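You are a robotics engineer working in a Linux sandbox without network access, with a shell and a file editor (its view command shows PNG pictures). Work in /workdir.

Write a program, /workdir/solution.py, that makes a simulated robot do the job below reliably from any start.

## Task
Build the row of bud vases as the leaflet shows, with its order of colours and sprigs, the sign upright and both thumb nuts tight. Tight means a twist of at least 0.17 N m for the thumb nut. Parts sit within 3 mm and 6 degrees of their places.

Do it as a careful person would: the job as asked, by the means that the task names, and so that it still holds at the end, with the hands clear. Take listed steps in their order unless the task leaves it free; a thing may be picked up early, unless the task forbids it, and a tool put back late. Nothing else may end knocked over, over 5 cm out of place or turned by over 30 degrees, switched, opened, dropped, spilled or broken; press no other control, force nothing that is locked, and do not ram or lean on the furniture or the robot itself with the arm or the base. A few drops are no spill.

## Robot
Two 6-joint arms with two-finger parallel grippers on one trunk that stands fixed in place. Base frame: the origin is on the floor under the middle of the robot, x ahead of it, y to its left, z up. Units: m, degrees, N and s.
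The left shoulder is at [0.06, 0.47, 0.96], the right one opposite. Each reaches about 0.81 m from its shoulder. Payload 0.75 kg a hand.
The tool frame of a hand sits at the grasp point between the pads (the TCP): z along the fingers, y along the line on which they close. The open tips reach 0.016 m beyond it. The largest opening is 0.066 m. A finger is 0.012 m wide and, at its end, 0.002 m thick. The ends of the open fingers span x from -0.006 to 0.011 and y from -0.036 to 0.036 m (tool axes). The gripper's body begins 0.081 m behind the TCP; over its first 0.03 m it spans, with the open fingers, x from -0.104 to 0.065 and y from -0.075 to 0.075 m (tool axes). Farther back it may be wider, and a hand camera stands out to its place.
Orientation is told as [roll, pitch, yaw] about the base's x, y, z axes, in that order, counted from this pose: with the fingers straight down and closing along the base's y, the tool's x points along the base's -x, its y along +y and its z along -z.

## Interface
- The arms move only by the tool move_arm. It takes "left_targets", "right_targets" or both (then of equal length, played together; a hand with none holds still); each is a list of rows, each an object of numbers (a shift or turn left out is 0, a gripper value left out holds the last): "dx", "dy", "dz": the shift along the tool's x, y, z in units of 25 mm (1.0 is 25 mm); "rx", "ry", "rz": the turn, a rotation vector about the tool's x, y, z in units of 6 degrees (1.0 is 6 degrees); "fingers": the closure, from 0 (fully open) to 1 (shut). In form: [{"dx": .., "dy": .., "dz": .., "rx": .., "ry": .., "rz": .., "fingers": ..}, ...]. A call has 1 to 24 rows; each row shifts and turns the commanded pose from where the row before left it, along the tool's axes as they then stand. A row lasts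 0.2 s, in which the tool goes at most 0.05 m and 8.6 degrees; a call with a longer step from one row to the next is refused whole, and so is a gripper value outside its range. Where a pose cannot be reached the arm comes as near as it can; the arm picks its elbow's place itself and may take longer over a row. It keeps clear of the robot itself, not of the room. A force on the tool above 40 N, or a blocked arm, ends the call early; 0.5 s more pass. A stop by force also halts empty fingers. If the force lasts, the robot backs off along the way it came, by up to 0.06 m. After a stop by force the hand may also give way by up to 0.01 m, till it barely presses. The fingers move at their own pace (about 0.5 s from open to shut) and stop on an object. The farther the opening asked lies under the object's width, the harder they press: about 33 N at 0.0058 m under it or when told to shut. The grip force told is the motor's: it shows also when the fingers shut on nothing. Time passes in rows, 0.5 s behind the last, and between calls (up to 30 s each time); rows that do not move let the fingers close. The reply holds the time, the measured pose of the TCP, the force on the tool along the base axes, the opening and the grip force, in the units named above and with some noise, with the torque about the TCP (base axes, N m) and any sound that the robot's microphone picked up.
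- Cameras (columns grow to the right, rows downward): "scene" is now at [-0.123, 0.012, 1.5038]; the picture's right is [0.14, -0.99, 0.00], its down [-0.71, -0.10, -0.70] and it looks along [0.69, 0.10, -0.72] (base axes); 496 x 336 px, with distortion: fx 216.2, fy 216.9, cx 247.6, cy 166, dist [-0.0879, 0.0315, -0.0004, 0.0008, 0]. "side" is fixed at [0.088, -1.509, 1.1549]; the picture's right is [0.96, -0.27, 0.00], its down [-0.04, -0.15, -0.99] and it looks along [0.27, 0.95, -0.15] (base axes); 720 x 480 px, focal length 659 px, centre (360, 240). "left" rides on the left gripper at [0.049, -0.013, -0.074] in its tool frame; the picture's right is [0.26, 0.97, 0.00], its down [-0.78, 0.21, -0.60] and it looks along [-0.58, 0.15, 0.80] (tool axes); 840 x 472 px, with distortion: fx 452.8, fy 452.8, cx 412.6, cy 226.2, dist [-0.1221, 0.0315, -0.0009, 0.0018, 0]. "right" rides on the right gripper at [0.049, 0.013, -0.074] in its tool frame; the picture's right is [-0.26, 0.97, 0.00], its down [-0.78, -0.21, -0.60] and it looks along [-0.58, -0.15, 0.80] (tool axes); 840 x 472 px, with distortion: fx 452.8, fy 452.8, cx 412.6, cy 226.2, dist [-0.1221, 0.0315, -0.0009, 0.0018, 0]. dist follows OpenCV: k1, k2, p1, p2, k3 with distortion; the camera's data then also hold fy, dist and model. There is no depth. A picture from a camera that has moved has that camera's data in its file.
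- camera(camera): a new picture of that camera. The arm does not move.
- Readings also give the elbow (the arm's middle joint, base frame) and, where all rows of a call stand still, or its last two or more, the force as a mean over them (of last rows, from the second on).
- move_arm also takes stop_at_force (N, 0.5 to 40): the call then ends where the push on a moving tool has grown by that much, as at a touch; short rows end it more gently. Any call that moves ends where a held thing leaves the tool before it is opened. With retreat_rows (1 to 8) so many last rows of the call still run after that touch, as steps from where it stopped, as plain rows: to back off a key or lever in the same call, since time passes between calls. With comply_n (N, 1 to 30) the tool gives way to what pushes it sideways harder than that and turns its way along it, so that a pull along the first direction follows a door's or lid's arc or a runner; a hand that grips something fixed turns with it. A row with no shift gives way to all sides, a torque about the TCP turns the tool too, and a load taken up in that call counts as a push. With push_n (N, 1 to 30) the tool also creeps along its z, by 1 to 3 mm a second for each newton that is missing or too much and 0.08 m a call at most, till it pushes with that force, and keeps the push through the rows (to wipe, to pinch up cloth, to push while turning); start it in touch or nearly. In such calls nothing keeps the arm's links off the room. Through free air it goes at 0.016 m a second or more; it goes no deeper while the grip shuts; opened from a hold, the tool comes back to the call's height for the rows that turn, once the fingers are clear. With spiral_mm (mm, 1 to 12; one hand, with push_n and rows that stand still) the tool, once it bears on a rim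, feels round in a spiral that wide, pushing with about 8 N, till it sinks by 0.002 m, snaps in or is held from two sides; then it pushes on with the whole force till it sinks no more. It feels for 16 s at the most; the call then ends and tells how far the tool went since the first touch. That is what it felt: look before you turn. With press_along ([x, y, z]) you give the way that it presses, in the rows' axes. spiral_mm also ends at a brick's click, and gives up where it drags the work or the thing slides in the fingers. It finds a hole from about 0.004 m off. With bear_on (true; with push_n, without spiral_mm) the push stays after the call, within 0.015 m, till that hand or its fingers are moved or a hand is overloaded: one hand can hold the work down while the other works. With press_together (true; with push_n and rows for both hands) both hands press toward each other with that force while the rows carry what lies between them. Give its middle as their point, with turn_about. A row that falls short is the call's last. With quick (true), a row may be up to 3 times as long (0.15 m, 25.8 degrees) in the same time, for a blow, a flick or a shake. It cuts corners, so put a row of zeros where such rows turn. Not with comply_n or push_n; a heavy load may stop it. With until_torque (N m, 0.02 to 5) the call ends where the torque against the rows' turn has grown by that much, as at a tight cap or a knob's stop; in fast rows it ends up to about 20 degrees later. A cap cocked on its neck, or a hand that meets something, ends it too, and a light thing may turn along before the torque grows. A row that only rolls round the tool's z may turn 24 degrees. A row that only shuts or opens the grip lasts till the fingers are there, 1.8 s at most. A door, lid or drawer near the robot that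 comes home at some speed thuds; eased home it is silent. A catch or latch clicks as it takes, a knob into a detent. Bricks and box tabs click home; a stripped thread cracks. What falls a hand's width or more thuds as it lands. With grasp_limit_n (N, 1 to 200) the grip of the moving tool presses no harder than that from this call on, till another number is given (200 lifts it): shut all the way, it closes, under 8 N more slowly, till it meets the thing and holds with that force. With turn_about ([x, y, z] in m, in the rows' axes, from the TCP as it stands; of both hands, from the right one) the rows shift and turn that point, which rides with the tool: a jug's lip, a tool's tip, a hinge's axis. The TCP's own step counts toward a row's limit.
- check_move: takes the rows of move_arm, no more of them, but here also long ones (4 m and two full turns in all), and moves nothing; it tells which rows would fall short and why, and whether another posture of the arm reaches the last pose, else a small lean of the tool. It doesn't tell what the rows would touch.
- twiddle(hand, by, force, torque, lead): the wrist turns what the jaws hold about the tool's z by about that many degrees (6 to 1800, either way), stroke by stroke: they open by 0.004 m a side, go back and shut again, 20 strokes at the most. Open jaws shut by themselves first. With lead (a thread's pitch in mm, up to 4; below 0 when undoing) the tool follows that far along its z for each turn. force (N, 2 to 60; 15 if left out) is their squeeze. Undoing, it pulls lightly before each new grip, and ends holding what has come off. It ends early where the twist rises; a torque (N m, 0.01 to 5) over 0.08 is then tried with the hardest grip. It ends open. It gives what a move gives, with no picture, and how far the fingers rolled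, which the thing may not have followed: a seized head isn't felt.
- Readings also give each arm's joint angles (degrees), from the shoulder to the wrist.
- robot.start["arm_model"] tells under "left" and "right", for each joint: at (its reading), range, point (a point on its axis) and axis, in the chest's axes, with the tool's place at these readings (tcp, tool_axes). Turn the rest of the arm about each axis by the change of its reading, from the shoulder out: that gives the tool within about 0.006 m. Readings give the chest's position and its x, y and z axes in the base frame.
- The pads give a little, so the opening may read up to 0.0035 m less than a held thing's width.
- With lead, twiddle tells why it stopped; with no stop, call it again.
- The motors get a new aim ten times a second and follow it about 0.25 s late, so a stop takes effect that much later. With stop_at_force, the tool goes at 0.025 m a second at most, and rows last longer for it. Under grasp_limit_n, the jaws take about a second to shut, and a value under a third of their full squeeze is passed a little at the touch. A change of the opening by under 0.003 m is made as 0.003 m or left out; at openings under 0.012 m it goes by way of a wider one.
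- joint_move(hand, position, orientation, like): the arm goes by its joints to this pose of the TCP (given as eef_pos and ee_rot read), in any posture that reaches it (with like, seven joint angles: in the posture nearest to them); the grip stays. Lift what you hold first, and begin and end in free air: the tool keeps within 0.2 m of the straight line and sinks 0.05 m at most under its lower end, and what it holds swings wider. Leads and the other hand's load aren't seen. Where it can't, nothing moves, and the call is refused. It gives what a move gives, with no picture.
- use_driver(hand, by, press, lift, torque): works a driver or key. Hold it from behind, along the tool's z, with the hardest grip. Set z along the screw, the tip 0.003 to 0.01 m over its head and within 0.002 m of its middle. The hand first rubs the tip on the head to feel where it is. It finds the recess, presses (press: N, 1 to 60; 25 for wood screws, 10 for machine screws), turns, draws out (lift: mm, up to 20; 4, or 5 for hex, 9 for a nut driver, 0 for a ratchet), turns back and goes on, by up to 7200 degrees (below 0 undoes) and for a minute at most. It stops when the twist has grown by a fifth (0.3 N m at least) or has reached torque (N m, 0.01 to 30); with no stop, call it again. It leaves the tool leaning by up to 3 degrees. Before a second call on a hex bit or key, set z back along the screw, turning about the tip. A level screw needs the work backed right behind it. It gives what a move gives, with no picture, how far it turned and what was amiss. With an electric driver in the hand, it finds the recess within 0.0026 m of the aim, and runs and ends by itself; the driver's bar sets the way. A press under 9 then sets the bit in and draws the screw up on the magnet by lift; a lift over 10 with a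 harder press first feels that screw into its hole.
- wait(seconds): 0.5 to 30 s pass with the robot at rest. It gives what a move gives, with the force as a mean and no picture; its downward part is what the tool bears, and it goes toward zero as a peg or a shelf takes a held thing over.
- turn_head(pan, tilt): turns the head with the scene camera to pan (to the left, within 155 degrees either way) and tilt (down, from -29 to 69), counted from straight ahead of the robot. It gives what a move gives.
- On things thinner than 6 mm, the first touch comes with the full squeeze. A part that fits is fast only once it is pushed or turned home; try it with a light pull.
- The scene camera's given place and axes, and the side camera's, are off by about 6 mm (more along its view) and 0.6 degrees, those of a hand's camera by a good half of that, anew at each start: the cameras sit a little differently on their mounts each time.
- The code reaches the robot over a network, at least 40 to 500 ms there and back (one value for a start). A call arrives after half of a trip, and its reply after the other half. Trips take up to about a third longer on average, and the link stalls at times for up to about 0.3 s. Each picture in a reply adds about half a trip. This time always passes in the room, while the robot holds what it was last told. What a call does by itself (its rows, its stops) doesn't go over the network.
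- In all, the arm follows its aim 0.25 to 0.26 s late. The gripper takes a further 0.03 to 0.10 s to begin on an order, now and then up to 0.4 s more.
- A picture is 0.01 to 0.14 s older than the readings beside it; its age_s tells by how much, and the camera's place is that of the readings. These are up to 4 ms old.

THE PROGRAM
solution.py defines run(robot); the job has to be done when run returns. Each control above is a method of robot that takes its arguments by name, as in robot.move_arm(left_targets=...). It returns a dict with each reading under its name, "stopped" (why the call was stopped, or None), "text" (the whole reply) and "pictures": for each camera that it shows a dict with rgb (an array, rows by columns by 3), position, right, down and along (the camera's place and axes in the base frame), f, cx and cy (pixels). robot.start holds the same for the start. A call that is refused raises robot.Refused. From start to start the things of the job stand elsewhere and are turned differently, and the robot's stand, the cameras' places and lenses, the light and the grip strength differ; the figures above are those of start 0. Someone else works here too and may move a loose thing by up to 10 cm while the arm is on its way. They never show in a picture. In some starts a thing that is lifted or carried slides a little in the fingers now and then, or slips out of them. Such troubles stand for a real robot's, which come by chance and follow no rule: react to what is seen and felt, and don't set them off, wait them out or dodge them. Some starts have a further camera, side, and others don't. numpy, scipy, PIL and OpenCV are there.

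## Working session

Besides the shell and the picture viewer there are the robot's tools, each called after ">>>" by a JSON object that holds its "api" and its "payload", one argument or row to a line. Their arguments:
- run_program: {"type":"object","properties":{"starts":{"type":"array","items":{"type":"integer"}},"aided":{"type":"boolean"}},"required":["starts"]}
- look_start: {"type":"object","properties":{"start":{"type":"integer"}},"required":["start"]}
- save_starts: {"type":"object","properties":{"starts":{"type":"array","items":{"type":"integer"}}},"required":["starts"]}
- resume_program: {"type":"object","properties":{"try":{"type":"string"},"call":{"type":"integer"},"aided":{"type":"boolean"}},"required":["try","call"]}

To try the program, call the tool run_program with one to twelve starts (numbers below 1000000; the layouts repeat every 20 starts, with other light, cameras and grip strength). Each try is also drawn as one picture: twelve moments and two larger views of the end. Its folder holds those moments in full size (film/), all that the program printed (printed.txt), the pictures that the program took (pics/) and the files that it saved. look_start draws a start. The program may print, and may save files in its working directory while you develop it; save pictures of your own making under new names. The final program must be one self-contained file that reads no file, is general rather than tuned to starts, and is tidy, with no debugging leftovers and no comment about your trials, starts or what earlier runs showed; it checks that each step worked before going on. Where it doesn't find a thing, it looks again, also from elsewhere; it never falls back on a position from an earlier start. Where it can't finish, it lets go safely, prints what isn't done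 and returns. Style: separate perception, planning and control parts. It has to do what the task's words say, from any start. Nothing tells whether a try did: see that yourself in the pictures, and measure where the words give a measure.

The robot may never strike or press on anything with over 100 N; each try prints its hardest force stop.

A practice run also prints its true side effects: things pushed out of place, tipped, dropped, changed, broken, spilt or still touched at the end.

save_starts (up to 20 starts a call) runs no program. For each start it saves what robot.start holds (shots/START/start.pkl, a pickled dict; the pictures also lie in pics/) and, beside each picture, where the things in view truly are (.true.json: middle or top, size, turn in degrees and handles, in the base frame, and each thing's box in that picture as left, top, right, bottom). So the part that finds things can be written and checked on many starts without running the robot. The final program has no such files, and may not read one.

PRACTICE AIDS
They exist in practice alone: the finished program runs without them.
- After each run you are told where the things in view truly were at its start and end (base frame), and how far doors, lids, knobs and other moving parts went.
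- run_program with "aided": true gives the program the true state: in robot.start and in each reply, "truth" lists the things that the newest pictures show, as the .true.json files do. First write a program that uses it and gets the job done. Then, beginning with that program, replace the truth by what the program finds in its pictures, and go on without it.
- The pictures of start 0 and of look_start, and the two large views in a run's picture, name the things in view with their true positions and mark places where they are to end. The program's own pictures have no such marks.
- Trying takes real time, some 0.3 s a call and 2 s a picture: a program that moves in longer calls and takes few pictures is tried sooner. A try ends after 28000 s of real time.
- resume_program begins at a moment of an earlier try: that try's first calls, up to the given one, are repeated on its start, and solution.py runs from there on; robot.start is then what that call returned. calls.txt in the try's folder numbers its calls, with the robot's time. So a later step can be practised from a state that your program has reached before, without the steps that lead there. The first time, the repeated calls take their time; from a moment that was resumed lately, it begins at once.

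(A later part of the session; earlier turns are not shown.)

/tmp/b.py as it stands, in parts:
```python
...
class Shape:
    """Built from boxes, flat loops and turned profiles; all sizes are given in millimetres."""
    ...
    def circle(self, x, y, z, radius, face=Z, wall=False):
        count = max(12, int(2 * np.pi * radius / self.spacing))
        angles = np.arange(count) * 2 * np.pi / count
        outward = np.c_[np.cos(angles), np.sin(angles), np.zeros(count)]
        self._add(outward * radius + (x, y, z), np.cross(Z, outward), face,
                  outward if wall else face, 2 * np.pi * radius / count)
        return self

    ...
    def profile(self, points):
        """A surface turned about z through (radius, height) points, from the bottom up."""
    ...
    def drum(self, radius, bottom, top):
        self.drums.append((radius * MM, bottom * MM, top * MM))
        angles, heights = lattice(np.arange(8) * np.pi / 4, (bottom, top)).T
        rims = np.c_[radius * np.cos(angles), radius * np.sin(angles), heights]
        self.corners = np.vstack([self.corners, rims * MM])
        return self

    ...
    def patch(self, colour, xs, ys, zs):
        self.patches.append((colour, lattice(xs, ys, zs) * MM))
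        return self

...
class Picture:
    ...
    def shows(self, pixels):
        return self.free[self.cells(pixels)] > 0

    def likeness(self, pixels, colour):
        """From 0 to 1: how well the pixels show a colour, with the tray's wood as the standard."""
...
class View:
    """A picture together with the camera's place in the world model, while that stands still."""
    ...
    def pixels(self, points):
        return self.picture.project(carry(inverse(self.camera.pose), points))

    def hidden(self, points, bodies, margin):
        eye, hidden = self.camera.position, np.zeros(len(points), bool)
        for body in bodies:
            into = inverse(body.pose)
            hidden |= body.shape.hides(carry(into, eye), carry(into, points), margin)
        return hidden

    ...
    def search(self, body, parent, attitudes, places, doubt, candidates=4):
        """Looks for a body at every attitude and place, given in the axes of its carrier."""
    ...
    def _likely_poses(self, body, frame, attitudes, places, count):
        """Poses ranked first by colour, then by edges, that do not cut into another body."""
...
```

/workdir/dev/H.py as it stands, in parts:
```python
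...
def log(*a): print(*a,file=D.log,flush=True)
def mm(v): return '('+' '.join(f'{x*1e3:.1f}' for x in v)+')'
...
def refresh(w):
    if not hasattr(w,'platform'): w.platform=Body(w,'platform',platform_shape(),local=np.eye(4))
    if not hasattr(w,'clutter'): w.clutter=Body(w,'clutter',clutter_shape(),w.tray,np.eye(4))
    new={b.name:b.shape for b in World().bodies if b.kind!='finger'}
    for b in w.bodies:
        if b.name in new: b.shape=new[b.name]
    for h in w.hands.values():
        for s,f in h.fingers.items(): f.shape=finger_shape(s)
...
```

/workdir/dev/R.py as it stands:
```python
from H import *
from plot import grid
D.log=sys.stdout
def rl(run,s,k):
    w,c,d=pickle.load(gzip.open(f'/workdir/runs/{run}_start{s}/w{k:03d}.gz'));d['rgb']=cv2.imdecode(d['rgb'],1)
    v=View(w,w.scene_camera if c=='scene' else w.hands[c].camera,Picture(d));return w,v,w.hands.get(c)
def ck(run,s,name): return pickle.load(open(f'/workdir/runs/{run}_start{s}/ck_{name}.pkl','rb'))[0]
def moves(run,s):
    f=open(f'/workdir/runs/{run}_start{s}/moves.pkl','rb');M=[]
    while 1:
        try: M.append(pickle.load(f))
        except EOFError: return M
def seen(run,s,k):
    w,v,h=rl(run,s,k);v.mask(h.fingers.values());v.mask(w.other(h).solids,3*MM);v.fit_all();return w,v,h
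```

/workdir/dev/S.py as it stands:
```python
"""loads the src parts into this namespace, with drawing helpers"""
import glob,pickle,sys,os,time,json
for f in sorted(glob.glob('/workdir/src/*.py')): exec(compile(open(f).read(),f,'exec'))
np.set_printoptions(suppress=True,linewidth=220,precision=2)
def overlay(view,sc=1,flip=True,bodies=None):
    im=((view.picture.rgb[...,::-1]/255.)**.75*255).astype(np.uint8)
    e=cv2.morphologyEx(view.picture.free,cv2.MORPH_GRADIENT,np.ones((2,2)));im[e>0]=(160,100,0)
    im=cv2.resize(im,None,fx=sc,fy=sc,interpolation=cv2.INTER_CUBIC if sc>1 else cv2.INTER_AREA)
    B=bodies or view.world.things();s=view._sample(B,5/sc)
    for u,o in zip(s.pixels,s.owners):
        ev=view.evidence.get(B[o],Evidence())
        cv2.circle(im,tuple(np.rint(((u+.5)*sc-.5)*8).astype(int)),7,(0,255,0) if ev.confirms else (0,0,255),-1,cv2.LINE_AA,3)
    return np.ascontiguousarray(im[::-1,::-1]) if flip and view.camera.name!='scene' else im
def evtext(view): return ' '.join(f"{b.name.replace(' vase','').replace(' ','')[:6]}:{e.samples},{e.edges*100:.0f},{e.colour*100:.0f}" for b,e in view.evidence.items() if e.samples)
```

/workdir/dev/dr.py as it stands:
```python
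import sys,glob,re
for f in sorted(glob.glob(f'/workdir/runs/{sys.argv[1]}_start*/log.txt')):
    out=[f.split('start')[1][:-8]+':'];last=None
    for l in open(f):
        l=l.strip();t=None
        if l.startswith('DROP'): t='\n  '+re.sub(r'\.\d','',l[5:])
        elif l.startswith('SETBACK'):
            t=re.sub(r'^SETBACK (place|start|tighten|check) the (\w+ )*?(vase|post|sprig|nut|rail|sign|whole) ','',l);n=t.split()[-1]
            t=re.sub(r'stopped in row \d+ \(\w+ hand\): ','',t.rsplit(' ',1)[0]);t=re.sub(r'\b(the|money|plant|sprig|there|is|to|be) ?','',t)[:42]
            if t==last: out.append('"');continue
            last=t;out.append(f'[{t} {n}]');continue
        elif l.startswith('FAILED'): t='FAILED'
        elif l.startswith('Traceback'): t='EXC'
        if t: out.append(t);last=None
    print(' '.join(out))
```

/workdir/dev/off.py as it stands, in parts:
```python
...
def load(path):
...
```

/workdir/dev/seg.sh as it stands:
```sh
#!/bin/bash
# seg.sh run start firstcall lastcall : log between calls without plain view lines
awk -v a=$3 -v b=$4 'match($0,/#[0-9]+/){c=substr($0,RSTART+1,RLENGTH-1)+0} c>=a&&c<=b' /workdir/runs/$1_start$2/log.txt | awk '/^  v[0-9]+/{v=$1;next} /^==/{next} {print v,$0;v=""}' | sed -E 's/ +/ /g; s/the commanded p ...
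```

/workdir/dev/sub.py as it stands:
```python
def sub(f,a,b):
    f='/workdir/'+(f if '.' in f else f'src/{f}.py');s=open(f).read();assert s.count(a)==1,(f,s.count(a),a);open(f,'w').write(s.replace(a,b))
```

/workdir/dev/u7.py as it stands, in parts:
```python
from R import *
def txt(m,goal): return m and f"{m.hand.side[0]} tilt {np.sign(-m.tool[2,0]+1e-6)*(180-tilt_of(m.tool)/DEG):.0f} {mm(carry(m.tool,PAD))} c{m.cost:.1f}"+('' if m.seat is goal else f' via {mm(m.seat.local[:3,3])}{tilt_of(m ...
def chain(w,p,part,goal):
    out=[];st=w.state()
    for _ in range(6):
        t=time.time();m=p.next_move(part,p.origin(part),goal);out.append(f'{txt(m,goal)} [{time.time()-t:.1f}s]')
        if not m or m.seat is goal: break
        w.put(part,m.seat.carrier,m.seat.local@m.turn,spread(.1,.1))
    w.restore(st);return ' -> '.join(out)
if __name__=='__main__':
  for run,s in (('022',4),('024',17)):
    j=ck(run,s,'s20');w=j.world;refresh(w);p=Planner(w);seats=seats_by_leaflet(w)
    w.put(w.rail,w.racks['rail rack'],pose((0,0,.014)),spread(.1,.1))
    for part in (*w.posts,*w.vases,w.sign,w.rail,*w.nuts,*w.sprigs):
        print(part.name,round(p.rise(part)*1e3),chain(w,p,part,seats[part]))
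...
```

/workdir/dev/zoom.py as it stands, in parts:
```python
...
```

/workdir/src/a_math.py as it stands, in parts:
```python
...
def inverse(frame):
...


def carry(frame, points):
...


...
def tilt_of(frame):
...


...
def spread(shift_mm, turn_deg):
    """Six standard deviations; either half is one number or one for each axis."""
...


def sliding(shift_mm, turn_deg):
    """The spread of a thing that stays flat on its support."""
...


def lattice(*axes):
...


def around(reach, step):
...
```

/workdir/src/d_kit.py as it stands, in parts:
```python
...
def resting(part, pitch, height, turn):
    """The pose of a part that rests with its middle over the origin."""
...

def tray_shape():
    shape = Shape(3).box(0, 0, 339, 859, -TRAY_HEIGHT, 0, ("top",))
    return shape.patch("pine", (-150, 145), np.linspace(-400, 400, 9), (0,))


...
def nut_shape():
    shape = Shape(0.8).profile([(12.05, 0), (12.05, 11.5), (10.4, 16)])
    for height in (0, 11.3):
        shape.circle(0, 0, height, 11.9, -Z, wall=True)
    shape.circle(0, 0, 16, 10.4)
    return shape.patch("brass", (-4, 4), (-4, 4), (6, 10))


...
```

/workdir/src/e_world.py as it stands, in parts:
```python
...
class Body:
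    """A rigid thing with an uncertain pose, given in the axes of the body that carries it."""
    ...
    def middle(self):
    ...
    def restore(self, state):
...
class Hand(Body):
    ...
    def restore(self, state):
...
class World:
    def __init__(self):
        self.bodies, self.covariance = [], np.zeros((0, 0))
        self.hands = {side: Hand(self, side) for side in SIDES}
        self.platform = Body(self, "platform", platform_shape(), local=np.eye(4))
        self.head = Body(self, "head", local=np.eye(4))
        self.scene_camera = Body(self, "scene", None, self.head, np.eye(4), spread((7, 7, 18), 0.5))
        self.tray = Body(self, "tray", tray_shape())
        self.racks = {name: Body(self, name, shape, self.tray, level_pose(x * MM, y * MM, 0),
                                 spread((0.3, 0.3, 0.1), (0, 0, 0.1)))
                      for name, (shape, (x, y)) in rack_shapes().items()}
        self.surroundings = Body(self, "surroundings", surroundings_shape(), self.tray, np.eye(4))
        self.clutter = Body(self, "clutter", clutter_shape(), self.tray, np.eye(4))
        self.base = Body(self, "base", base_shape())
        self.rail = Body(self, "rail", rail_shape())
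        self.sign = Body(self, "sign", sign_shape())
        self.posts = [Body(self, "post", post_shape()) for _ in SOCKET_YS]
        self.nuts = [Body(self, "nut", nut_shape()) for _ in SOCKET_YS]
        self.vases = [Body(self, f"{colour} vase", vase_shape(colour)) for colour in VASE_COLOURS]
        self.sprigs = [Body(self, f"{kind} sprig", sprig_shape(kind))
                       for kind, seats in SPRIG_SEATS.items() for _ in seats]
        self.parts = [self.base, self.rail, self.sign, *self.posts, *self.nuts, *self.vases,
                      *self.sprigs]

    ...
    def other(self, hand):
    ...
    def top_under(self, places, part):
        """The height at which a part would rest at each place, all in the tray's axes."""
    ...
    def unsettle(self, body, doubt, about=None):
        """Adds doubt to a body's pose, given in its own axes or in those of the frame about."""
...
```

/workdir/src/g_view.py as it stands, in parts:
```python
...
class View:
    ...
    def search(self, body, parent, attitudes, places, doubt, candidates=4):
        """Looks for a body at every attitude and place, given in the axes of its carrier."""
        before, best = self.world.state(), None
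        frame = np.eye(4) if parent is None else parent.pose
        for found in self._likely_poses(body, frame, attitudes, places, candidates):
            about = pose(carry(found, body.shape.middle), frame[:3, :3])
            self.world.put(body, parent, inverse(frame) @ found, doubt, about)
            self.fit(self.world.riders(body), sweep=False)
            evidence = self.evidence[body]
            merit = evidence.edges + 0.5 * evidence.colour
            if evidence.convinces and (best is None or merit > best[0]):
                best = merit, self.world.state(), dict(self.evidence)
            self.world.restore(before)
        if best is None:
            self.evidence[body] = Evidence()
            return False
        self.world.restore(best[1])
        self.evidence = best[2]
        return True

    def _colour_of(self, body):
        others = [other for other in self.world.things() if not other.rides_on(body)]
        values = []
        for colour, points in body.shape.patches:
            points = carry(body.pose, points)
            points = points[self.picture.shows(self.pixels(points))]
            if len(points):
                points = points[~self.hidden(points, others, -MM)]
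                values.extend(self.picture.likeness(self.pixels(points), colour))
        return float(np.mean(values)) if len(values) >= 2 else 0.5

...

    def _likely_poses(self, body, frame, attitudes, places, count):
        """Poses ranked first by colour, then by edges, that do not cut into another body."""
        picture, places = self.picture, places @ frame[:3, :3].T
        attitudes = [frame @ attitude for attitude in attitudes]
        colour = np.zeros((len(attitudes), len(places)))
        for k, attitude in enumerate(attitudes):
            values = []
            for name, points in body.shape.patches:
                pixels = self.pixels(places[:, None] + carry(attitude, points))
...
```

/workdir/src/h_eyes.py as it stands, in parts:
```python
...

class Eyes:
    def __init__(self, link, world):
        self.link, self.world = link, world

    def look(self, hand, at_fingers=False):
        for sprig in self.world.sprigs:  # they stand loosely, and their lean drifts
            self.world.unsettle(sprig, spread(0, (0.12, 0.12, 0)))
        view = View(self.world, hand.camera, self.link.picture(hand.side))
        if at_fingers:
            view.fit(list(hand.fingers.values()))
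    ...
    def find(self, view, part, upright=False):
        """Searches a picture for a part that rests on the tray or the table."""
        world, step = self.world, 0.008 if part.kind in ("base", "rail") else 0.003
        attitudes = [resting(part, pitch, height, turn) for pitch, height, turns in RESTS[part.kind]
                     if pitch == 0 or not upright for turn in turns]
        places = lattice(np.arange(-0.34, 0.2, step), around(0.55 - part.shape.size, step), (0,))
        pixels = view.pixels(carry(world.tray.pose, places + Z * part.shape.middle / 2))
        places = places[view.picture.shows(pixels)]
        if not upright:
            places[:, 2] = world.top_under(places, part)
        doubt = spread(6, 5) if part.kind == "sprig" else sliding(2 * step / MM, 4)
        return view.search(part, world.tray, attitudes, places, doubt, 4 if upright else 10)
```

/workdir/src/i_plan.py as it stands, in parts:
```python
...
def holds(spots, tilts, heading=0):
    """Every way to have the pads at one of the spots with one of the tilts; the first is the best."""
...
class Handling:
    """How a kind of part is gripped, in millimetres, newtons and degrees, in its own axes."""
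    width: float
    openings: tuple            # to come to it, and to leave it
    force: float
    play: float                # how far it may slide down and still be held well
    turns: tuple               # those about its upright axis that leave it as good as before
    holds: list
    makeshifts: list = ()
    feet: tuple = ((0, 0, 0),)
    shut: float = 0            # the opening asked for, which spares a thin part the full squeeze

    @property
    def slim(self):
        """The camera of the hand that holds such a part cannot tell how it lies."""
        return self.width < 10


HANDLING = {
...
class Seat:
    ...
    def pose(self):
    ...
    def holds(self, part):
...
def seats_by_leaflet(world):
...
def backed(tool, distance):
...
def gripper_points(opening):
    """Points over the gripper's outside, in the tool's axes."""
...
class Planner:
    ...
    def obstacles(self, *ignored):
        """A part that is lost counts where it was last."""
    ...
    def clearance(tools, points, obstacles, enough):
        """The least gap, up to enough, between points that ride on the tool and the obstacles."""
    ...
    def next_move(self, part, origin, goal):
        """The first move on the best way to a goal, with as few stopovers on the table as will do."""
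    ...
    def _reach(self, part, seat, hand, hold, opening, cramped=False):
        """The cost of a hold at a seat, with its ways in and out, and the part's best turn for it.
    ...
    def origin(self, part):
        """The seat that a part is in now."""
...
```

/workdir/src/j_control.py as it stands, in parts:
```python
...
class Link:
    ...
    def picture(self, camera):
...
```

```bash
cd /workdir; bash dev/seg.sh 032 136 92 110 | head -12; grep -E "^(9[3-9]|10[0-9]) " runs/032_start136/text.txt | sed -E 's/left_[^|]*\|//g; s/right_//g; s/wrist_torque[^|]*\|//; s/joint.*//; s/ +/ /g' | cut -c1-200; grep -E "^  v(1[0-9]|2[0-9]) " runs/032_start136/log.txt | cut -c1-30 | tr '\n' ' '; cd dev;  python3 zoom.py 032 'w.sprigs[0]' 400 .8 136:14,21,23,25 136:26,27
```

```text
v25 CLOSE 0 114 45 (-2.7 -0.2 -0.7) 0.0019 0.0 (0.2 0.1 0.3) sprig:111,87,52 92
v28 TRACK tray (526.9 19.8 748.6)(0.0 0.0 -0.1) 0.2910796897847486
 #109 move_arm stopped in row 5 (right hand): the force on the tool passed its limit at 40 N (the readings are from after the stop); 
 Traceback (most recent call last):
 File "/workdir/dev/H.py", line 69, in main
 script(D.job)
 ~~~~~~^^^^^^^
 File "solution.py", line 21, in script
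 come(p,z,t)
 ~~~~^^^^^^^
 File "solution.py", line 13, in come
 arm.set_fingers(.014);arm.slide(backed(tool(p,z,t),.015));arm.slide(tool(p,z,t));eyes.look(h)
93 move_arm clock: 204.7 | eef_pos: [0.6152, -0.3989, 0.9021] | ee_rot: [3.8, -43.9, 64.5] | force: [13.2, -1.2, -3.7] | grip_width: 0.0141 | grasp_force: 0.1 | 
94 move_arm clock: 209.1 | eef_pos: [0.6113, -0.4072, 0.8811] | ee_rot: [7.0, -58.9, 62.1] | force: [-1.0, 0.6, 3.7] | grip_width: 0.0399 | grasp_force: 0.0 | 
95 camera taken
96 move_arm clock: 213.5 | eef_pos: [0.6114, -0.4072, 0.8823] | ee_rot: [7.2, -58.9, 62.0] | force: [-2.4, 0.7, 0.9] | mean force: [-3.31, 0.63, -0.22] | grip_width: 0.0133 | grasp_force: 0.0 | 
97 move_arm clock: 215.3 | eef_pos: [0.6227, -0.379, 0.8654] | ee_rot: [6.5, -58.9, 62.9] | force: [-10.3, 0.6, 3.5] | grip_width: 0.0133 | grasp_force: 0.0 | 
98 move_arm clock: 216.7 | eef_pos: [0.6278, -0.3672, 0.8582] | ee_rot: [6.4, -59.2, 63.1] | force: [-11.8, 0.4, 3.0] | grip_width: 0.0133 | grasp_force: 0.0 | 
99 camera taken
100 move_arm clock: 219.9 | eef_pos: [0.6282, -0.3673, 0.858] | ee_rot: [6.2, -59.1, 63.2] | force: [-0.9, -0.1, -1.3] | mean force: [1.64, -0.22, -1.25] | grip_width: 0.0019 | grasp_force: 0.0 | 
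101 move_arm clock: 222.3 | eef_pos: [0.6286, -0.3702, 0.9275] | ee_rot: [6.5, -58.9, 62.4] | force: [-0.3, -0.8, -4.9] | grip_width: 0.0019 | grasp_force: 0.1 | 
102 move_arm clock: 227.5 | eef_pos: [0.6071, -0.5713, 0.9258] | ee_rot: [7.6, -58.7, 61.1] | force: [-13.4, 9.0, 0.5] | grip_width: 0.0019 | grasp_force: 0.1 | 
103 move_arm clock: 229.5 | eef_pos: [0.6077, -0.5716, 0.9258] | ee_rot: [7.3, -58.7, 61.1] | force: [3.1, -2.8, -0.3] | mean force: [1.29, -1.05, -0.04] | grip_width: 0.06 | grasp_force: 0.1 | 
104 move_arm clock: 235.2 | eef_pos: [0.627, -0.3323, 0.9183] | ee_rot: [3.7, -43.7, 64.5] | force: [1.8, -0.4, 3.8] | grip_width: 0.0395 | grasp_force: 0.1 | 
105 move_arm clock: 236.3 | eef_pos: [0.6275, -0.3285, 0.9106] | ee_rot: [3.4, -44.3, 64.8] | force: [0.9, -0.7, 6.9] | grip_width: 0.0391 | grasp_force: 0.1 | 
106 camera taken
107 move_arm clock: 241.6 | eef_pos: [0.6278, -0.3282, 0.9087] | ee_rot: [3.4, -44.1, 64.6] | force: [4.9, 0.4, -0.1] | mean force: [0.21, 0.22, -0.5] | grip_width: 0.0152 | grasp_force: 0.0 | 
108 move_arm clock: 243.4 | eef_pos: [0.6518, -0.3202, 0.9055] | ee_rot: [1.8, -45.7, 64.7] | force: [-18.5, -4.1, 16.2] | grip_width: 0.0141 | grasp_force: 0.0 | 
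109 move_arm clock: 245.2 | eef_pos: [0.6525, -0.3209, 0.906] | ee_rot: [2.4, -46.0, 64.6] | force: [-12.4, -2.3, 3.8] | grip_width: 0.0141 | grasp_force: 0.1 | 
  v10 #34 r    v11 #36 r    v12 #40 r    v13 #44 r    v14 #48 r    v15 #52 r    v16 #56 r    v17 #60 r    v18 #64 r    v19 #68 r    v20 #72 r    v21 #76 r    v22 #80 r    v23 #84 r    v24 #88 r    v25 #92 r    v26 #95 r    v27 #99 r    v28 #106 r tray:51,23,5 rail 
```

View /workdir/runs/032_start136/film.png

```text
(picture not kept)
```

```bash
cd /workdir/dev; cat > w2.py <<'E'
from R import *
for run,s in (('030',127),('030',123)):
    j=ck(run,s,'s7');w=j.world;refresh(w);p=Planner(w);seats=seats_by_leaflet(w)
    for part in w.sprigs:
        o=p.origin(part);print(part.name)
        for h in w.hands.values():
          for z in (88,108,114,124):
            r=[]
            for t in (45,52,60,68):
                hd=holds([(0,0,z)],(t,))[0]
                r.append((p._reach(part,o,h,hd,14)[0],p._reach(part,seats[part],h,hd,14)[0],p._reach(part,seats[part],h,hd,28)[0]))
            if np.isfinite(r)[:,0].any(): print('  ',h.side[0],z,' | '.join(' '.join(f'{c:3.1f}' for c in x) for x in r))
        w.put(part,seats[part].carrier,seats[part].local,spread(.1,.1))
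    break
E
python3 w2.py
```

```text
money plant sprig
   r 88 0.7 inf inf | 0.8 inf inf | 0.9 inf 3.7 | 1.9 inf 3.3
   r 108 0.6 inf inf | 0.7 inf inf | 0.9 1.7 1.7 | 1.0 1.4 1.4
   r 114 0.5 inf inf | 0.7 inf inf | 0.9 1.8 1.8 | 1.0 1.5 1.5
   r 124 0.5 inf inf | 0.7 inf inf | 0.9 1.8 1.8 | 1.0 1.6 1.6
money plant sprig
   r 108 1.1 0.3 0.3 | 2.6 0.6 0.6 | inf 0.9 0.9 | inf 1.0 1.0
   r 114 0.8 0.3 0.3 | 1.2 0.6 0.6 | inf 0.8 0.8 | 7.3 1.0 1.0
   r 124 0.7 0.2 0.2 | 1.0 0.5 0.5 | 1.3 0.8 0.8 | inf 1.0 1.0
money plant sprig
   r 108 1.7 0.6 0.6 | 3.0 0.8 0.8 | 4.5 1.0 1.0 | inf 1.1 1.1
   r 114 1.3 0.6 0.6 | 1.8 0.8 0.8 | inf 1.0 1.0 | inf 1.1 1.1
   r 124 0.8 0.5 0.5 | 1.6 0.8 0.8 | 1.8 0.9 0.9 | inf 1.0 1.0
flower sprig
   r 88 0.9 inf inf | 1.0 inf inf | 1.1 inf 3.5 | 1.9 inf 3.0
   r 108 0.9 inf inf | 1.0 inf inf | 1.1 2.4 4.1 | 1.1 1.3 2.5
   r 114 0.9 inf inf | 1.0 inf inf | 1.1 2.5 4.2 | 1.1 1.4 2.6
   r 124 0.8 inf inf | 0.9 inf inf | 1.0 2.4 4.5 | 1.1 1.4 2.7
flower sprig
   r 88 0.9 inf 2.7 | 0.9 inf 2.8 | 1.0 inf 2.9 | 1.1 inf 2.9
   r 108 0.8 1.0 2.5 | 0.9 0.7 1.1 | 1.0 0.9 1.1 | 1.1 1.1 1.2
   r 114 0.8 1.0 2.4 | 0.9 0.7 1.1 | 1.0 0.9 1.0 | 1.1 1.0 1.2
   r 124 0.8 0.6 1.8 | 0.9 0.7 1.1 | 1.0 0.9 1.0 | 1.1 1.0 1.2
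flower sprig
   r 88 0.8 inf 2.7 | 0.9 inf 2.9 | 1.0 inf 3.1 | 1.1 inf 3.1
   r 108 0.7 0.7 0.7 | 0.9 0.9 0.9 | 1.0 1.0 1.0 | 1.1 1.2 1.2
   r 114 0.7 0.7 0.7 | 0.9 0.9 0.9 | 1.0 1.0 1.0 | 1.1 1.1 1.1
   r 124 0.7 0.6 0.6 | 0.9 0.9 0.9 | 1.0 1.0 1.0 | 1.1 1.1 1.1
```

```bash
cd /workdir; f=$(ls shots/111/pics/*scene.true.json shots/111/*scene.true.json 2>/dev/null | head -1); python3 - "$f" <<'E'
import json,sys
d=json.load(open(sys.argv[1]))
L=d if isinstance(d,list) else d.get('things',d)
seen=set()
for t in L:
    n=t.get('name') if isinstance(t,dict) else t
    if n not in seen and ('sprig' in str(t) or 'flower' in str(t)): seen.add(n);print(t)
E
grep -h "examined.*sprig" runs/031_start13*/log.txt | cut -c1-80 | awk '!s[$0]++' | head -5; cd dev; cat > w3.py <<'E'
from R import *
import glob
out=set()
for f in sorted(glob.glob('/workdir/runs/031_start13[56]/ck_x*.pkl')):
    w=pickle.load(open(f,'rb'))[0].world
    for p in w.sprigs:
        if p.parent is w.tray and tilt_of(p.local)>1: out.add((p.name,round(tilt_of(p.local)/DEG,1),round(p.local[2,3]*1e3,1)))
print(sorted(out))
E
python3 w3.py | sed 's/np.float64//g'
```

```text
{'name': 'money plant sprig', 'centre': [0.65, -0.233, 0.835], 'size': [0.038, 0.036, 0.172], 'yaw': -90.0, 'tilt': 3, 'foot_top_z': [0.748, 0.922], 'box': [345, 94, 361, 126]}
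{'name': 'yellow silk flower', 'centre': [0.574, -0.228, 0.824], 'size': [0.038, 0.036, 0.15], 'yaw': -90.0, 'tilt': 3, 'foot_top_z': [0.748, 0.9], 'box': [346, 113, 361, 139]}
examined money plant sprig (609.5 -132.8 753.1)(-48.0 75.5 51.7) [(122, 0.75, 0.
examined money plant sprig (609.8 -133.2 752.8)(-48.2 75.5 51.9) [(123, 0.77, 0.
examined money plant sprig (642.7 -238.3 749.5)(-2.3 3.0 -0.5) [(81, 0.85, 0.93)
examined money plant sprig (642.5 -238.3 749.6)(-2.2 3.0 -0.5) [(80, 0.86, 0.92)
examined money plant sprig (642.5 -238.3 749.7)(-2.3 3.0 -0.5) [(80, 0.86, 0.93)
[('flower sprig', 81.5, (-4.8)), ('flower sprig', 81.7, (-4.8)), ('flower sprig', 82.0, (-4.8)), ('flower sprig', 82.1, (-4.8)), ('flower sprig', 82.5, (-4.7)), ('flower sprig', 85.0, (-1.8)), ('flower sprig', 92.1, (4.8)), ('flower sprig', 92.6, (4.2)), ('flower sprig', 93.8, (7.1)), ('flower sprig', 93.8, (7.2)), ('money plant sprig', 85.6, (3.2)), ('money plant sprig', 93.5, (13.8)), ('money plant sprig', 93.7, (13.8)), ('money plant sprig', 93.7, (13.9)), ('money plant sprig', 93.8, (13.8))]
```

```bash
cd /workdir/dev; cat > w4.py <<'E'
import glob,re,collections,numpy as np
R=collections.defaultdict(list)
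for f in glob.glob('/workdir/runs/0[23][015]_start*/log.txt'):
    k=None
    for l in open(f):
        m=re.match(r'(mon|flo).* sprig \w+ tilt (\d+) \(-?0.0 -?0.0 (\d+)',l)
        if m: k=m.groups();last=None
        elif k and l.startswith('   hold'): last=[float(x) for x in re.findall(r'-?\d+\.\d+',l)[:7]]
        elif k and l.startswith('   at') and last:
            t=np.radians(int(k[1]));R[k].append((-last[1]*np.cos(t)+last[3]*np.sin(t),last[5]));k=None
        elif l.startswith('SETBACK'): k=None
for k in sorted(R): print(k,' '.join(f'{a:.1f}/{b:.0f}' for a,b in R[k]))
E
python3 w4.py
```

```text
('flo', '45', '108') 5.1/2 4.6/1 4.5/3 4.2/1 4.1/1 4.4/1 4.3/1 3.7/1 2.4/-0 3.7/1 3.8/2 2.9/2 6.2/3 5.1/1 4.3/3 3.6/4 3.2/2 4.1/2 3.5/2 4.1/2
('flo', '50', '90') -0.8/0
('flo', '52', '108') -0.3/0 1.5/-0 2.0/1 1.1/1 1.3/2 0.8/1
('flo', '60', '108') 0.3/0 -0.2/1 -0.8/2 1.6/2 -0.9/2
('flo', '68', '108') 1.4/1 0.5/-1 -0.9/0 0.5/5 -0.3/1 -0.2/1
('flo', '76', '108') 0.4/-0 -0.1/3
('flo', '90', '60') 0.1/2 0.1/0 -0.7/0 0.7/1 0.1/1 -0.4/1 0.5/1 -1.8/1 -3.8/3 1.1/1 -0.5/1
('flo', '90', '90') -0.7/1 1.2/1 0.6/1 -0.2/1 1.3/2 2.0/2 -1.4/3
('mon', '125', '115') 1.3/-2
('mon', '125', '90') 1.6/-2
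('mon', '45', '108') 0.9/1 1.3/0 0.8/1 1.1/1 1.8/1 1.8/1 1.0/2
('mon', '45', '114') 5.2/2 4.7/2 2.6/1 3.5/1 3.0/2 3.6/1 1.2/2 3.4/2 3.2/3 4.5/2 3.4/2 3.3/1 4.9/2 4.1/2 5.4/2 3.7/1 2.8/1 4.0/1 4.5/1 4.0/2
('mon', '60', '108') -0.8/1 -1.3/1
('mon', '68', '108') 0.7/1 2.2/2 1.1/1 7.6/3 1.7/1 1.9/2 0.8/2 2.8/2 -0.2/1 1.6/1 1.2/0
```

```bash
cd /workdir/dev; cat > f1.py <<'E'
from sub import sub
sub('d_kit',"drum(19, 141, 148)","drum(18, 141, 150)")
sub('d_kit',".drum(8, 124, 140).drum(13, 140, 155).drum(19, 155, 172)",".drum(8, 124, 138).drum(13, 138, 172).drum(18, 145, 163)")
sub('i_plan',"""    "sprig": Handling(4, (14, 14), 8, 25, FINE_TURNS,
                      holds([(0, 0, 108), (0, 0, 114)], (60, 52, 45, 68, 76)),
""","""    # Steeper fingers would wedge against a sprig's head as they close.
    "sprig": Handling(4, (14, 14), 8, 25, FINE_TURNS, holds([(-1, 0, 108)], (64, 57, 53, 50, 70, 76)),
""")
E
python3 f1.py; cat > w5.py <<'E'
from u7 import *
for run,s in [('030',s) for s in (121,122,123,124,125,127,128,129,130)]+[('025',4),('025',11),('025',15)]:
    j=ck(run,s,'s7');w=j.world;refresh(w);p=Planner(w);seats=seats_by_leaflet(w);r=[]
    for part in w.sprigs:
        m=p.next_move(part,p.origin(part),seats[part])
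        if m:
            t=part.pose@m.tool;g=p.clearance([backed(t,d) for d in (0,.005,.01,.02,.05)],gripper_points(.014),p.obstacles(part),.02)
            r.append(f"{180-tilt_of(m.tool)/DEG:.0f}@{np.arctan2(t[1,2],t[0,2])/DEG:.0f} g{g*1e3:.1f} c{m.cost:.1f}"+('' if m.seat is seats[part] else ' VIA'))
        else: r.append('NONE')
        w.put(part,seats[part].carrier,seats[part].local,spread(.1,.1))
    print(s,' | '.join(r))
E
python3 w5.py
```

```text
121 64@76 g20.0 c2.4 | 50@73 g2.9 c3.1 | 50@77 g2.7 c3.7 | 64@99 g20.0 c2.3 | 50@98 g20.0 c1.8 | 50@98 g20.0 c2.0
122 64@77 g20.0 c2.5 | 50@73 g3.1 c3.0 | 50@78 g2.7 c3.7 | 70@100 g20.0 c2.4 | 50@99 g20.0 c1.8 | 53@99 g20.0 c1.9
123 64@77 g20.0 c2.6 | 50@73 g3.0 c3.0 | 50@77 g2.7 c3.7 | 64@99 g20.0 c2.4 | 50@98 g20.0 c1.8 | 53@99 g20.0 c1.9
124 64@77 g20.0 c2.6 | 50@73 g3.1 c3.0 | 50@77 g2.6 c3.7 | 64@99 g20.0 c2.3 | 50@98 g20.0 c1.8 | 53@98 g20.0 c1.9
125 70@77 g20.0 c2.9 | 50@74 g3.0 c3.0 | 50@78 g2.8 c4.1 | 70@96 g20.0 c2.4 | 50@95 g20.0 c1.7 | 53@99 g20.0 c1.8
127 64@77 g20.0 c2.4 | 50@74 g3.0 c3.1 | 50@78 g2.6 c3.9 | 70@96 g20.0 c2.4 | 50@99 g20.0 c1.8 | 53@99 g20.0 c1.9
128 64@76 g20.0 c2.6 | 50@73 g3.0 c3.1 | 50@77 g2.5 c3.7 | 70@99 g20.0 c2.4 | 50@102 g20.0 c1.8 | 50@98 g20.0 c2.0
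129 64@77 g20.0 c2.5 | 50@73 g3.0 c3.1 | 50@78 g2.6 c3.9 | 64@96 g20.0 c2.3 | 50@98 g20.0 c1.8 | 50@98 g20.0 c2.0
130 64@77 g20.0 c2.5 | 50@73 g3.0 c3.0 | 50@77 g2.6 c3.9 | 70@95 g20.0 c2.4 | 50@98 g20.0 c1.8 | 53@98 g20.0 c1.9
4 64@77 g20.0 c2.5 | 50@73 g2.6 c3.2 | 50@77 g2.4 c3.8 | 70@99 g20.0 c2.4 | 50@98 g20.0 c1.8 | 53@99 g20.0 c1.9
11 64@77 g20.0 c2.5 | 50@73 g2.6 c3.1 | 50@77 g2.4 c3.7 | 70@100 g20.0 c2.4 | 50@99 g20.0 c1.8 | 53@99 g20.0 c1.9
15 64@81 g20.0 c2.3 | 50@73 g2.6 c3.3 | 50@77 g2.3 c3.6 | 64@99 g20.0 c2.2 | 50@103 g20.0 c1.8 | 53@103 g20.0 c2.0
```

```bash
cd /workdir/dev; python3 -c "
from sub import sub
sub('i_plan','(64, 57, 53, 50, 70, 76)','(75, 68, 62, 57, 53, 50)')"; python3 w5.py | head -3; python3 zoom.py 031 'w.nuts[0]' 250 1.6 132:156,157,158 133:135,136,137 138:133,134,135; python3 dr.py 031 | grep -E "^1|nut" | cut -c1-330
```

```text
121 68@76 g20.0 c2.5 | 50@73 g2.9 c3.6 | 50@77 g2.7 c4.2 | 68@95 g20.0 c2.3 | 62@99 g20.0 c2.2 | 62@99 g20.0 c2.3
122 68@77 g20.0 c2.5 | 50@73 g3.1 c3.5 | 50@78 g2.7 c4.2 | 68@100 g20.0 c2.5 | 62@99 g20.0 c2.2 | 62@99 g20.0 c2.2
123 68@77 g20.0 c2.6 | 50@73 g3.0 c3.5 | 50@77 g2.7 c4.2 | 68@95 g20.0 c2.3 | 62@99 g20.0 c2.2 | 62@99 g20.0 c2.2
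132: 
  nut (406 -154 858) [dropped for practice 530] [something holds right hand up 560] [re no way grip nut 581] " " " FAILED
133: 
  nut (409 -139 872) [dropped for practice 454] [something holds right hand up 491] " [right hand did not get where it was sent 499] " " FAILED
134: 
135: 
  nut (432 -219 889) [dropped for practice 554] 
136: 
  nut (406 -318 845) [dropped for practice 562] [not seen where expected: nut 584] 
137: 
  nut (409 -204 874) [dropped for practice 434] [held thing left ol 505] [nut nowhere seen 625] " [re no way grip nut 826] " FAILED
138: 
  nut (419 -181 873) [dropped for practice 434] [nut did not stay in its place 480] [something holds right hand up 520] " " " FAILED
139: 
```

View /workdir/dev/m.png

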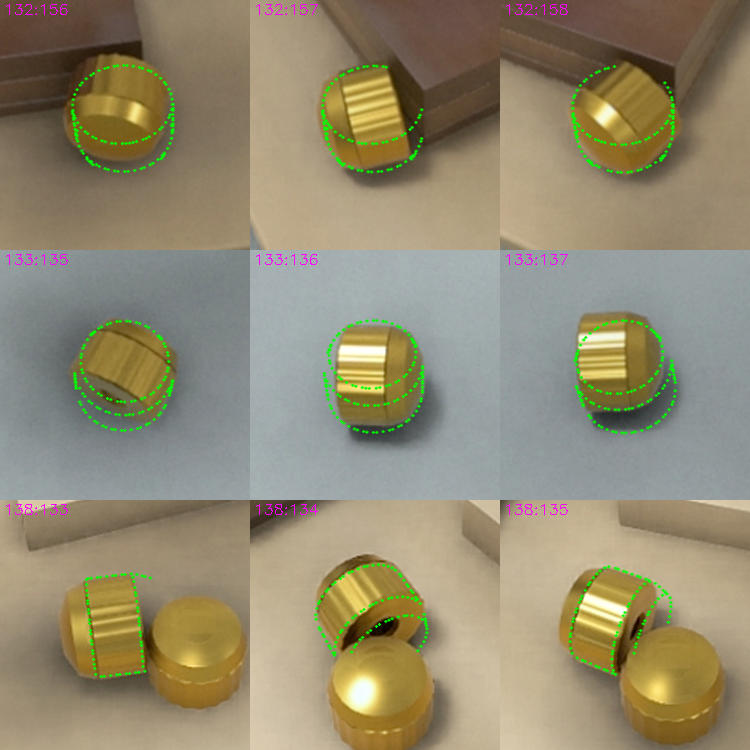

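```bash
cd /workdir/dev; cat > f2.py <<'E'
from sub import sub
sub('e_world',"""        self.tray = Body(self, "tray", tray_shape())
""","""        self.stills = [Body(self, "still camera") for _ in range(3)]
        self.tray = Body(self, "tray", tray_shape())
""")
sub('g_view',"""        before, best = self.world.state(), None
        frame = np.eye(4) if parent is None else parent.pose
        for found in self._likely_poses(body, frame, attitudes, places, candidates):
""","""        before, best = self.world.state(), None
        frame = np.eye(4) if parent is None else parent.pose
        for found in self.likely_poses(body, frame, attitudes, places, candidates):
""")
sub('g_view',"def _likely_poses","def likely_poses")
sub('h_eyes','''        world, step = self.world, 0.008 if part.kind in ("base", "rail") else 0.003
        attitudes = [resting(part, pitch, height, turn) for pitch, height, turns in RESTS[part.kind]
                     if pitch == 0 or not upright for turn in turns]
''','''        world, step = self.world, 0.008 if part.kind in ("base", "rail") else 0.003
''')
sub('h_eyes','''        doubt = spread(6, 5) if part.kind == "sprig" else sliding(2 * step / MM, 4)
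        return view.search(part, world.tray, attitudes, places, doubt, 4 if upright else 10)
''','''        return view.search(part, world.tray, attitudes(part, upright), places,
                           loose_doubt(part, 2 * step), 4 if upright else 10)

    def decide(self, views, part):
        """Of the ways in which a loose part may rest, takes the one that suits all views best."""
        world, tray = self.world, self.world.tray
        reach = around(part.shape.size / 2, part.shape.size / 14)
        places = carry(part.local, part.shape.middle) + lattice(reach, reach, (0,))
        places[:, 2] = world.top_under(places, part)
        rivals = [found for view in views
                  for found in view.likely_poses(part, tray.pose, attitudes(part), places, 6)]
        before, outcomes = world.state(), []
        for found in (part.pose, *rivals):
            world.put(part, tray, inverse(tray.pose) @ found, loose_doubt(part, 3 * MM),
                      pose(carry(found, part.shape.middle)))
            for view in views + views:
                view.fit([part], sweep=False)
            merit = np.mean([view.evidence[part].merit for view in views]) - 0.03 * bool(outcomes)
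            outcomes.append((merit, world.state(), [view.evidence[part] for view in views]))
            log("      rival", round(merit, 2), mm(part.middle), np.round(part.pose[:3, 2], 2))
            world.restore(before)
        _, state, evidence = max(outcomes, key=lambda outcome: outcome[0])
        world.restore(state)
        return evidence
''')
sub('h_eyes','''class Eyes:
''','''def loose_doubt(part, shift):
    """The spread of a part just found; a sprig may be propped up on something."""
    turn = max(4, 0.2 / part.shape.size)
    return spread(6, 5) if part.kind == "sprig" else sliding(shift / MM, turn)


class Eyes:
''')
sub('d_kit','''def tray_shape():''','''def attitudes(part, upright=False):
    return [resting(part, pitch, height, turn) for pitch, height, turns in RESTS[part.kind]
            if pitch == 0 or not upright for turn in turns]


def tray_shape():''')
sub('g_view','''    @property
    def confirms(self):''','''    @property
    def merit(self):
        return self.edges + 0.5 * self.colour

    @property
    def confirms(self):''')
sub('g_view','''            merit = evidence.edges + 0.5 * evidence.colour
            if evidence.convinces and (best is None or merit > best[0]):
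                best = merit, self.world.state(), dict(self.evidence)''','''            if evidence.convinces and (best is None or evidence.merit > best[0]):
                best = evidence.merit, self.world.state(), dict(self.evidence)''')
sub('d_kit','''    shape = Shape(0.8).profile([(12.05, 0), (12.05, 11.5), (10.4, 16)])
    for height in (0, 11.3):
        shape.circle(0, 0, height, 11.9, -Z, wall=True)
    shape.circle(0, 0, 16, 10.4)
''','''    shape = Shape(0.8).profile([(12.05, 0), (12.05, 11.5), (10.4, 16)])
    shape.profile([(10.4, 16), (7, 17.4), (3, 18.2)])
    for height in (0, 11.3):
        shape.circle(0, 0, height, 11.9, -Z, wall=True)
    shape.circle(0, 0, 16, 10.4, wall=True).circle(0, 0, 0, 4, -Z)
''')
sub('dev/H.py',"    new={b.name","    if not hasattr(w,'stills'): w.stills=[Body(w,'still camera') for _ in range(3)]\n    new={b.name")
E
python3 f2.py; cat > w6.py <<'E'
from R import *
def stills(run,s,ks,expr):
    V=[]
    for k in ks:
        w,v,h=seen(run,s,k);V.append((inverse(w.tray.pose)@v.camera.pose,v.picture))
    refresh(w)
    for st,(l,p) in zip(w.stills,V): w.put(st,w.tray,l,spread(.3,.05))
    return w,[View(w,st,p) for st,(l,p) in zip(w.stills,V)],eval(expr)
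def crop(v,n,sz=300,sc=3.2):
    c=np.clip(v.pixels(n.middle[None])[0],0,(839,471));im=overlay(v,sc,False,[n]);x,y=(c*sc).astype(int);r=sz//2
    return np.pad(im,((r,r),(r,r),(0,0)))[y:y+sz,x:x+sz][::-1,::-1].copy()
if __name__=='__main__':
  rows=[]
  for run,s,k in (('031',132,156),('031',133,135),('031',138,133),('030',131,102)):
    w,V,n=stills(run,s,(k,k+1,k+2),'w.nuts[0]');L=[];S.log=lambda *a:L.append(a)
    t=time.time();e=Eyes(None,w).decide(V,n);print(s,[(x.samples,round(x.edges,2)) for x in e],round(time.time()-t,1))
    seen_=[]
    for a in sorted(L,key=lambda a:-a[1]):
        if all(a[3]@b<.9 for b in seen_) and len(seen_)<3: seen_.append(a[3]);print('  ',*a[1:])
    rows.append(np.hstack([crop(v,n) for v in V]))
  cv2.imwrite('m.png',np.vstack(rows[:3]))
E
python3 w6.py
```

```text
132 [(93, 0.65), (76, 0.64), (93, 0.56)] 2.3
   0.96 (393.4 -165.9 760.4) [-0.96  0.29  0.  ]
   0.92 (399.8 -167.7 760.4) [ 0.97 -0.25  0.  ]
   0.85 (396.3 -165.6 755.4) [ 0.  0. -1.]
133 [(102, 0.7), (76, 0.46), (75, 0.64)] 2.3
   0.94 (268.0 -96.0 752.7) [ 0.97 -0.26  0.  ]
   0.91 (268.9 -99.3 749.8) [-0.13 -0.04  0.99]
   0.85 (265.6 -100.9 752.8) [-0.28 -0.96  0.  ]
138 [(75, 0.79), (91, 0.78), (88, 0.75)] 2.2
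   1.14 (425.1 -228.6 759.8) [0.14 0.99 0.  ]
   0.92 (424.0 -235.5 759.8) [-0.16 -0.99  0.  ]
   0.76 (425.5 -230.9 759.8) [1.   0.08 0.  ]
131 [(92, 0.69), (68, 0.63), (81, 0.59)] 2.3
   1.07 (460.6 -359.4 759.6) [-0.64  0.76  0.  ]
   0.91 (464.9 -364.9 759.6) [ 0.61 -0.79  0.  ]
   0.87 (459.8 -361.6 759.6) [-0.92 -0.38  0.  ]
```

View /workdir/dev/m.png

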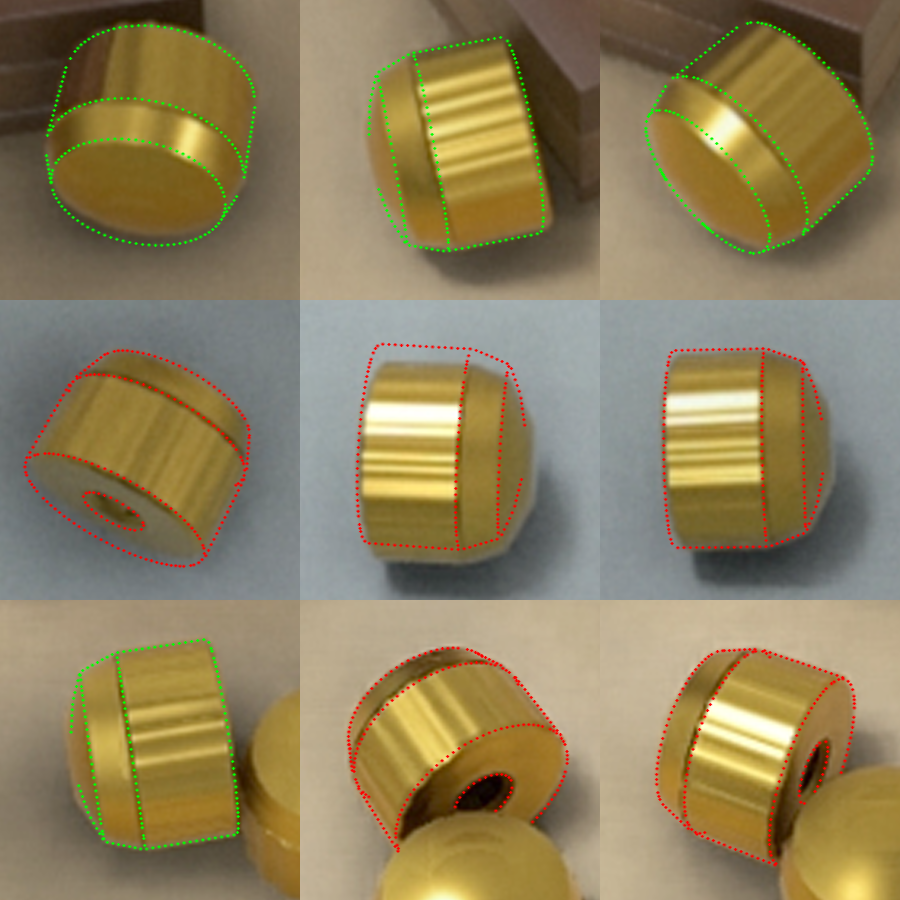

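```bash
cd /workdir/dev; cat > f3.py <<'E'
from sub import sub
sub('g_view','''    def _colour_of(self, body):''','''    def overlap(self, body):
        """Up to 1: how well a body's silhouette and the area of its colours cover each other."""
        eye, reach = self.camera.position, around(1.2 * body.shape.size, body.shape.size / 25)
        points = body.middle + lattice(reach, reach, (0,)) @ self.camera.pose[:3, :3].T
        far, pixels = eye + 1.3 * (points - eye), self.pixels(points)
        others = [part for part in self.world.parts if part.known and part is not body]
        usable = self.picture.shows(pixels) & ~self.hidden(far, others, 0)
        alike = np.max([self.picture.likeness(pixels, name) for name, _ in body.shape.patches], axis=0)
        alike, inside = usable & (alike > 0.3), usable & self.hidden(far, [body], 0)
        return (alike & inside).sum() / max((alike | inside).sum(), 1)

    def _colour_of(self, body):''')
sub('h_eyes','''            merit = np.mean([view.evidence[part].merit for view in views]) - 0.03 * bool(outcomes)
''','''            merit = np.mean([view.evidence[part].edges + view.overlap(part) for view in views])
''')
sub('h_eyes','np.round(part.pose[:3, 2], 2))','np.round(part.pose[:3, 2], 2), np.round([view.overlap(part) for view in views], 2))')
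E
python3 f3.py; python3 w6.py; cat > w7.py <<'E'
from w6 import *
S.log=lambda *a:None
C=[]
for run,s,k in (('031',132,156),('031',133,135),('031',138,133),('030',131,102)):
    w,V,n=stills(run,s,(k,k+1,k+2),'w.nuts[0]');Eyes(None,w).decide(V,n)
    for v in V:
        st=w.state();w.unsettle(n,sliding(1.5,3));v.fit([n]);w.unsettle(n,spread(.5,1));C.append((w,v,n,w.state()));w.restore(st)
def shape(p):
    r,zs,rc,zc,zd,rh,rb=p
    sh=Shape(0.8).profile([(r,0),(r,zs),(rc,zc)]);sh.profile([(rc,zc),(7,zc+(zd-zc)*.55),(3,zc+(zd-zc)*.92)])
    sh.circle(0,0,0,rb,-Z,wall=True).circle(0,0,zs,r-.1,-Z,wall=True).circle(0,0,zc,rc,wall=True).circle(0,0,0,rh,-Z)
    return sh.patch("brass", (-4, 4), (-4, 4), (6, 10))
def score(p):
    sh=shape(p);r=[]
    for w,v,n,st in C: n.shape=sh;w.restore(st);v.fit([n],False);r.append(v.evidence[n].edges)
    return np.mean(r)
p=np.array([12.05,11.4,10.4,16,18.4,4,11.9]);b=score(p);print(b)
for step in (.6,.3,.3,.15):
    for i in range(7):
        for d in (step,-step):
            q=p.copy();q[i]+=d;c=score(q)
            if c>b: p,b=q,c
    print(p,b)
E
python3 w7.py
```

```text
132 [(93, 0.65), (76, 0.64), (93, 0.56)] 3.2
   0.88 (393.4 -165.9 760.4) [-0.96  0.29  0.  ] [0.21 0.27 0.29]
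   0.76 (399.8 -167.7 760.4) [ 0.97 -0.25  0.  ] [0.21 0.22 0.23]
   0.73 (393.3 -166.4 756.4) [0. 0. 1.] [0.27 0.37 0.38]
133 [(102, 0.7), (76, 0.46), (75, 0.64)] 3.1
   1.4 (268.0 -96.0 752.7) [ 0.97 -0.26  0.  ] [0.9  0.72 0.79]
   1.23 (267.4 -94.1 748.8) [0. 0. 1.] [0.83 0.79 0.78]
   1.14 (265.6 -100.9 752.8) [-0.28 -0.96  0.  ] [0.6  0.73 0.71]
138 [(75, 0.79), (91, 0.78), (88, 0.75)] 3.0
   0.99 (425.1 -228.6 759.8) [0.14 0.99 0.  ] [0.22 0.21 0.21]
   0.82 (424.0 -235.5 759.8) [-0.15 -0.99  0.  ] [0.2 0.2 0.2]
   0.67 (425.5 -230.9 759.8) [1.   0.08 0.  ] [0.26 0.19 0.23]
131 [(92, 0.69), (68, 0.64), (81, 0.6)] 3.1
   0.88 (460.6 -359.4 759.6) [-0.64  0.77  0.  ] [0.25 0.2  0.25]
   0.73 (462.9 -360.3 755.6) [ 0.  0. -1.] [0.26 0.27 0.27]
   0.73 (459.8 -361.6 759.6) [-0.92 -0.38  0.  ] [0.23 0.26 0.26]
0.7007753472838191
[12.05 11.4   9.8  15.4  19.    4.6  11.9 ] 0.7151594259548184
[11.75 11.1   9.8  15.4  19.    4.6  11.6 ] 0.7205605878832708
[11.75 11.4   9.8  15.7  19.    4.6  11.6 ] 0.7289503264221727
[11.75 11.4   9.8  15.7  19.    4.6  11.6 ] 0.7289503264221727
```

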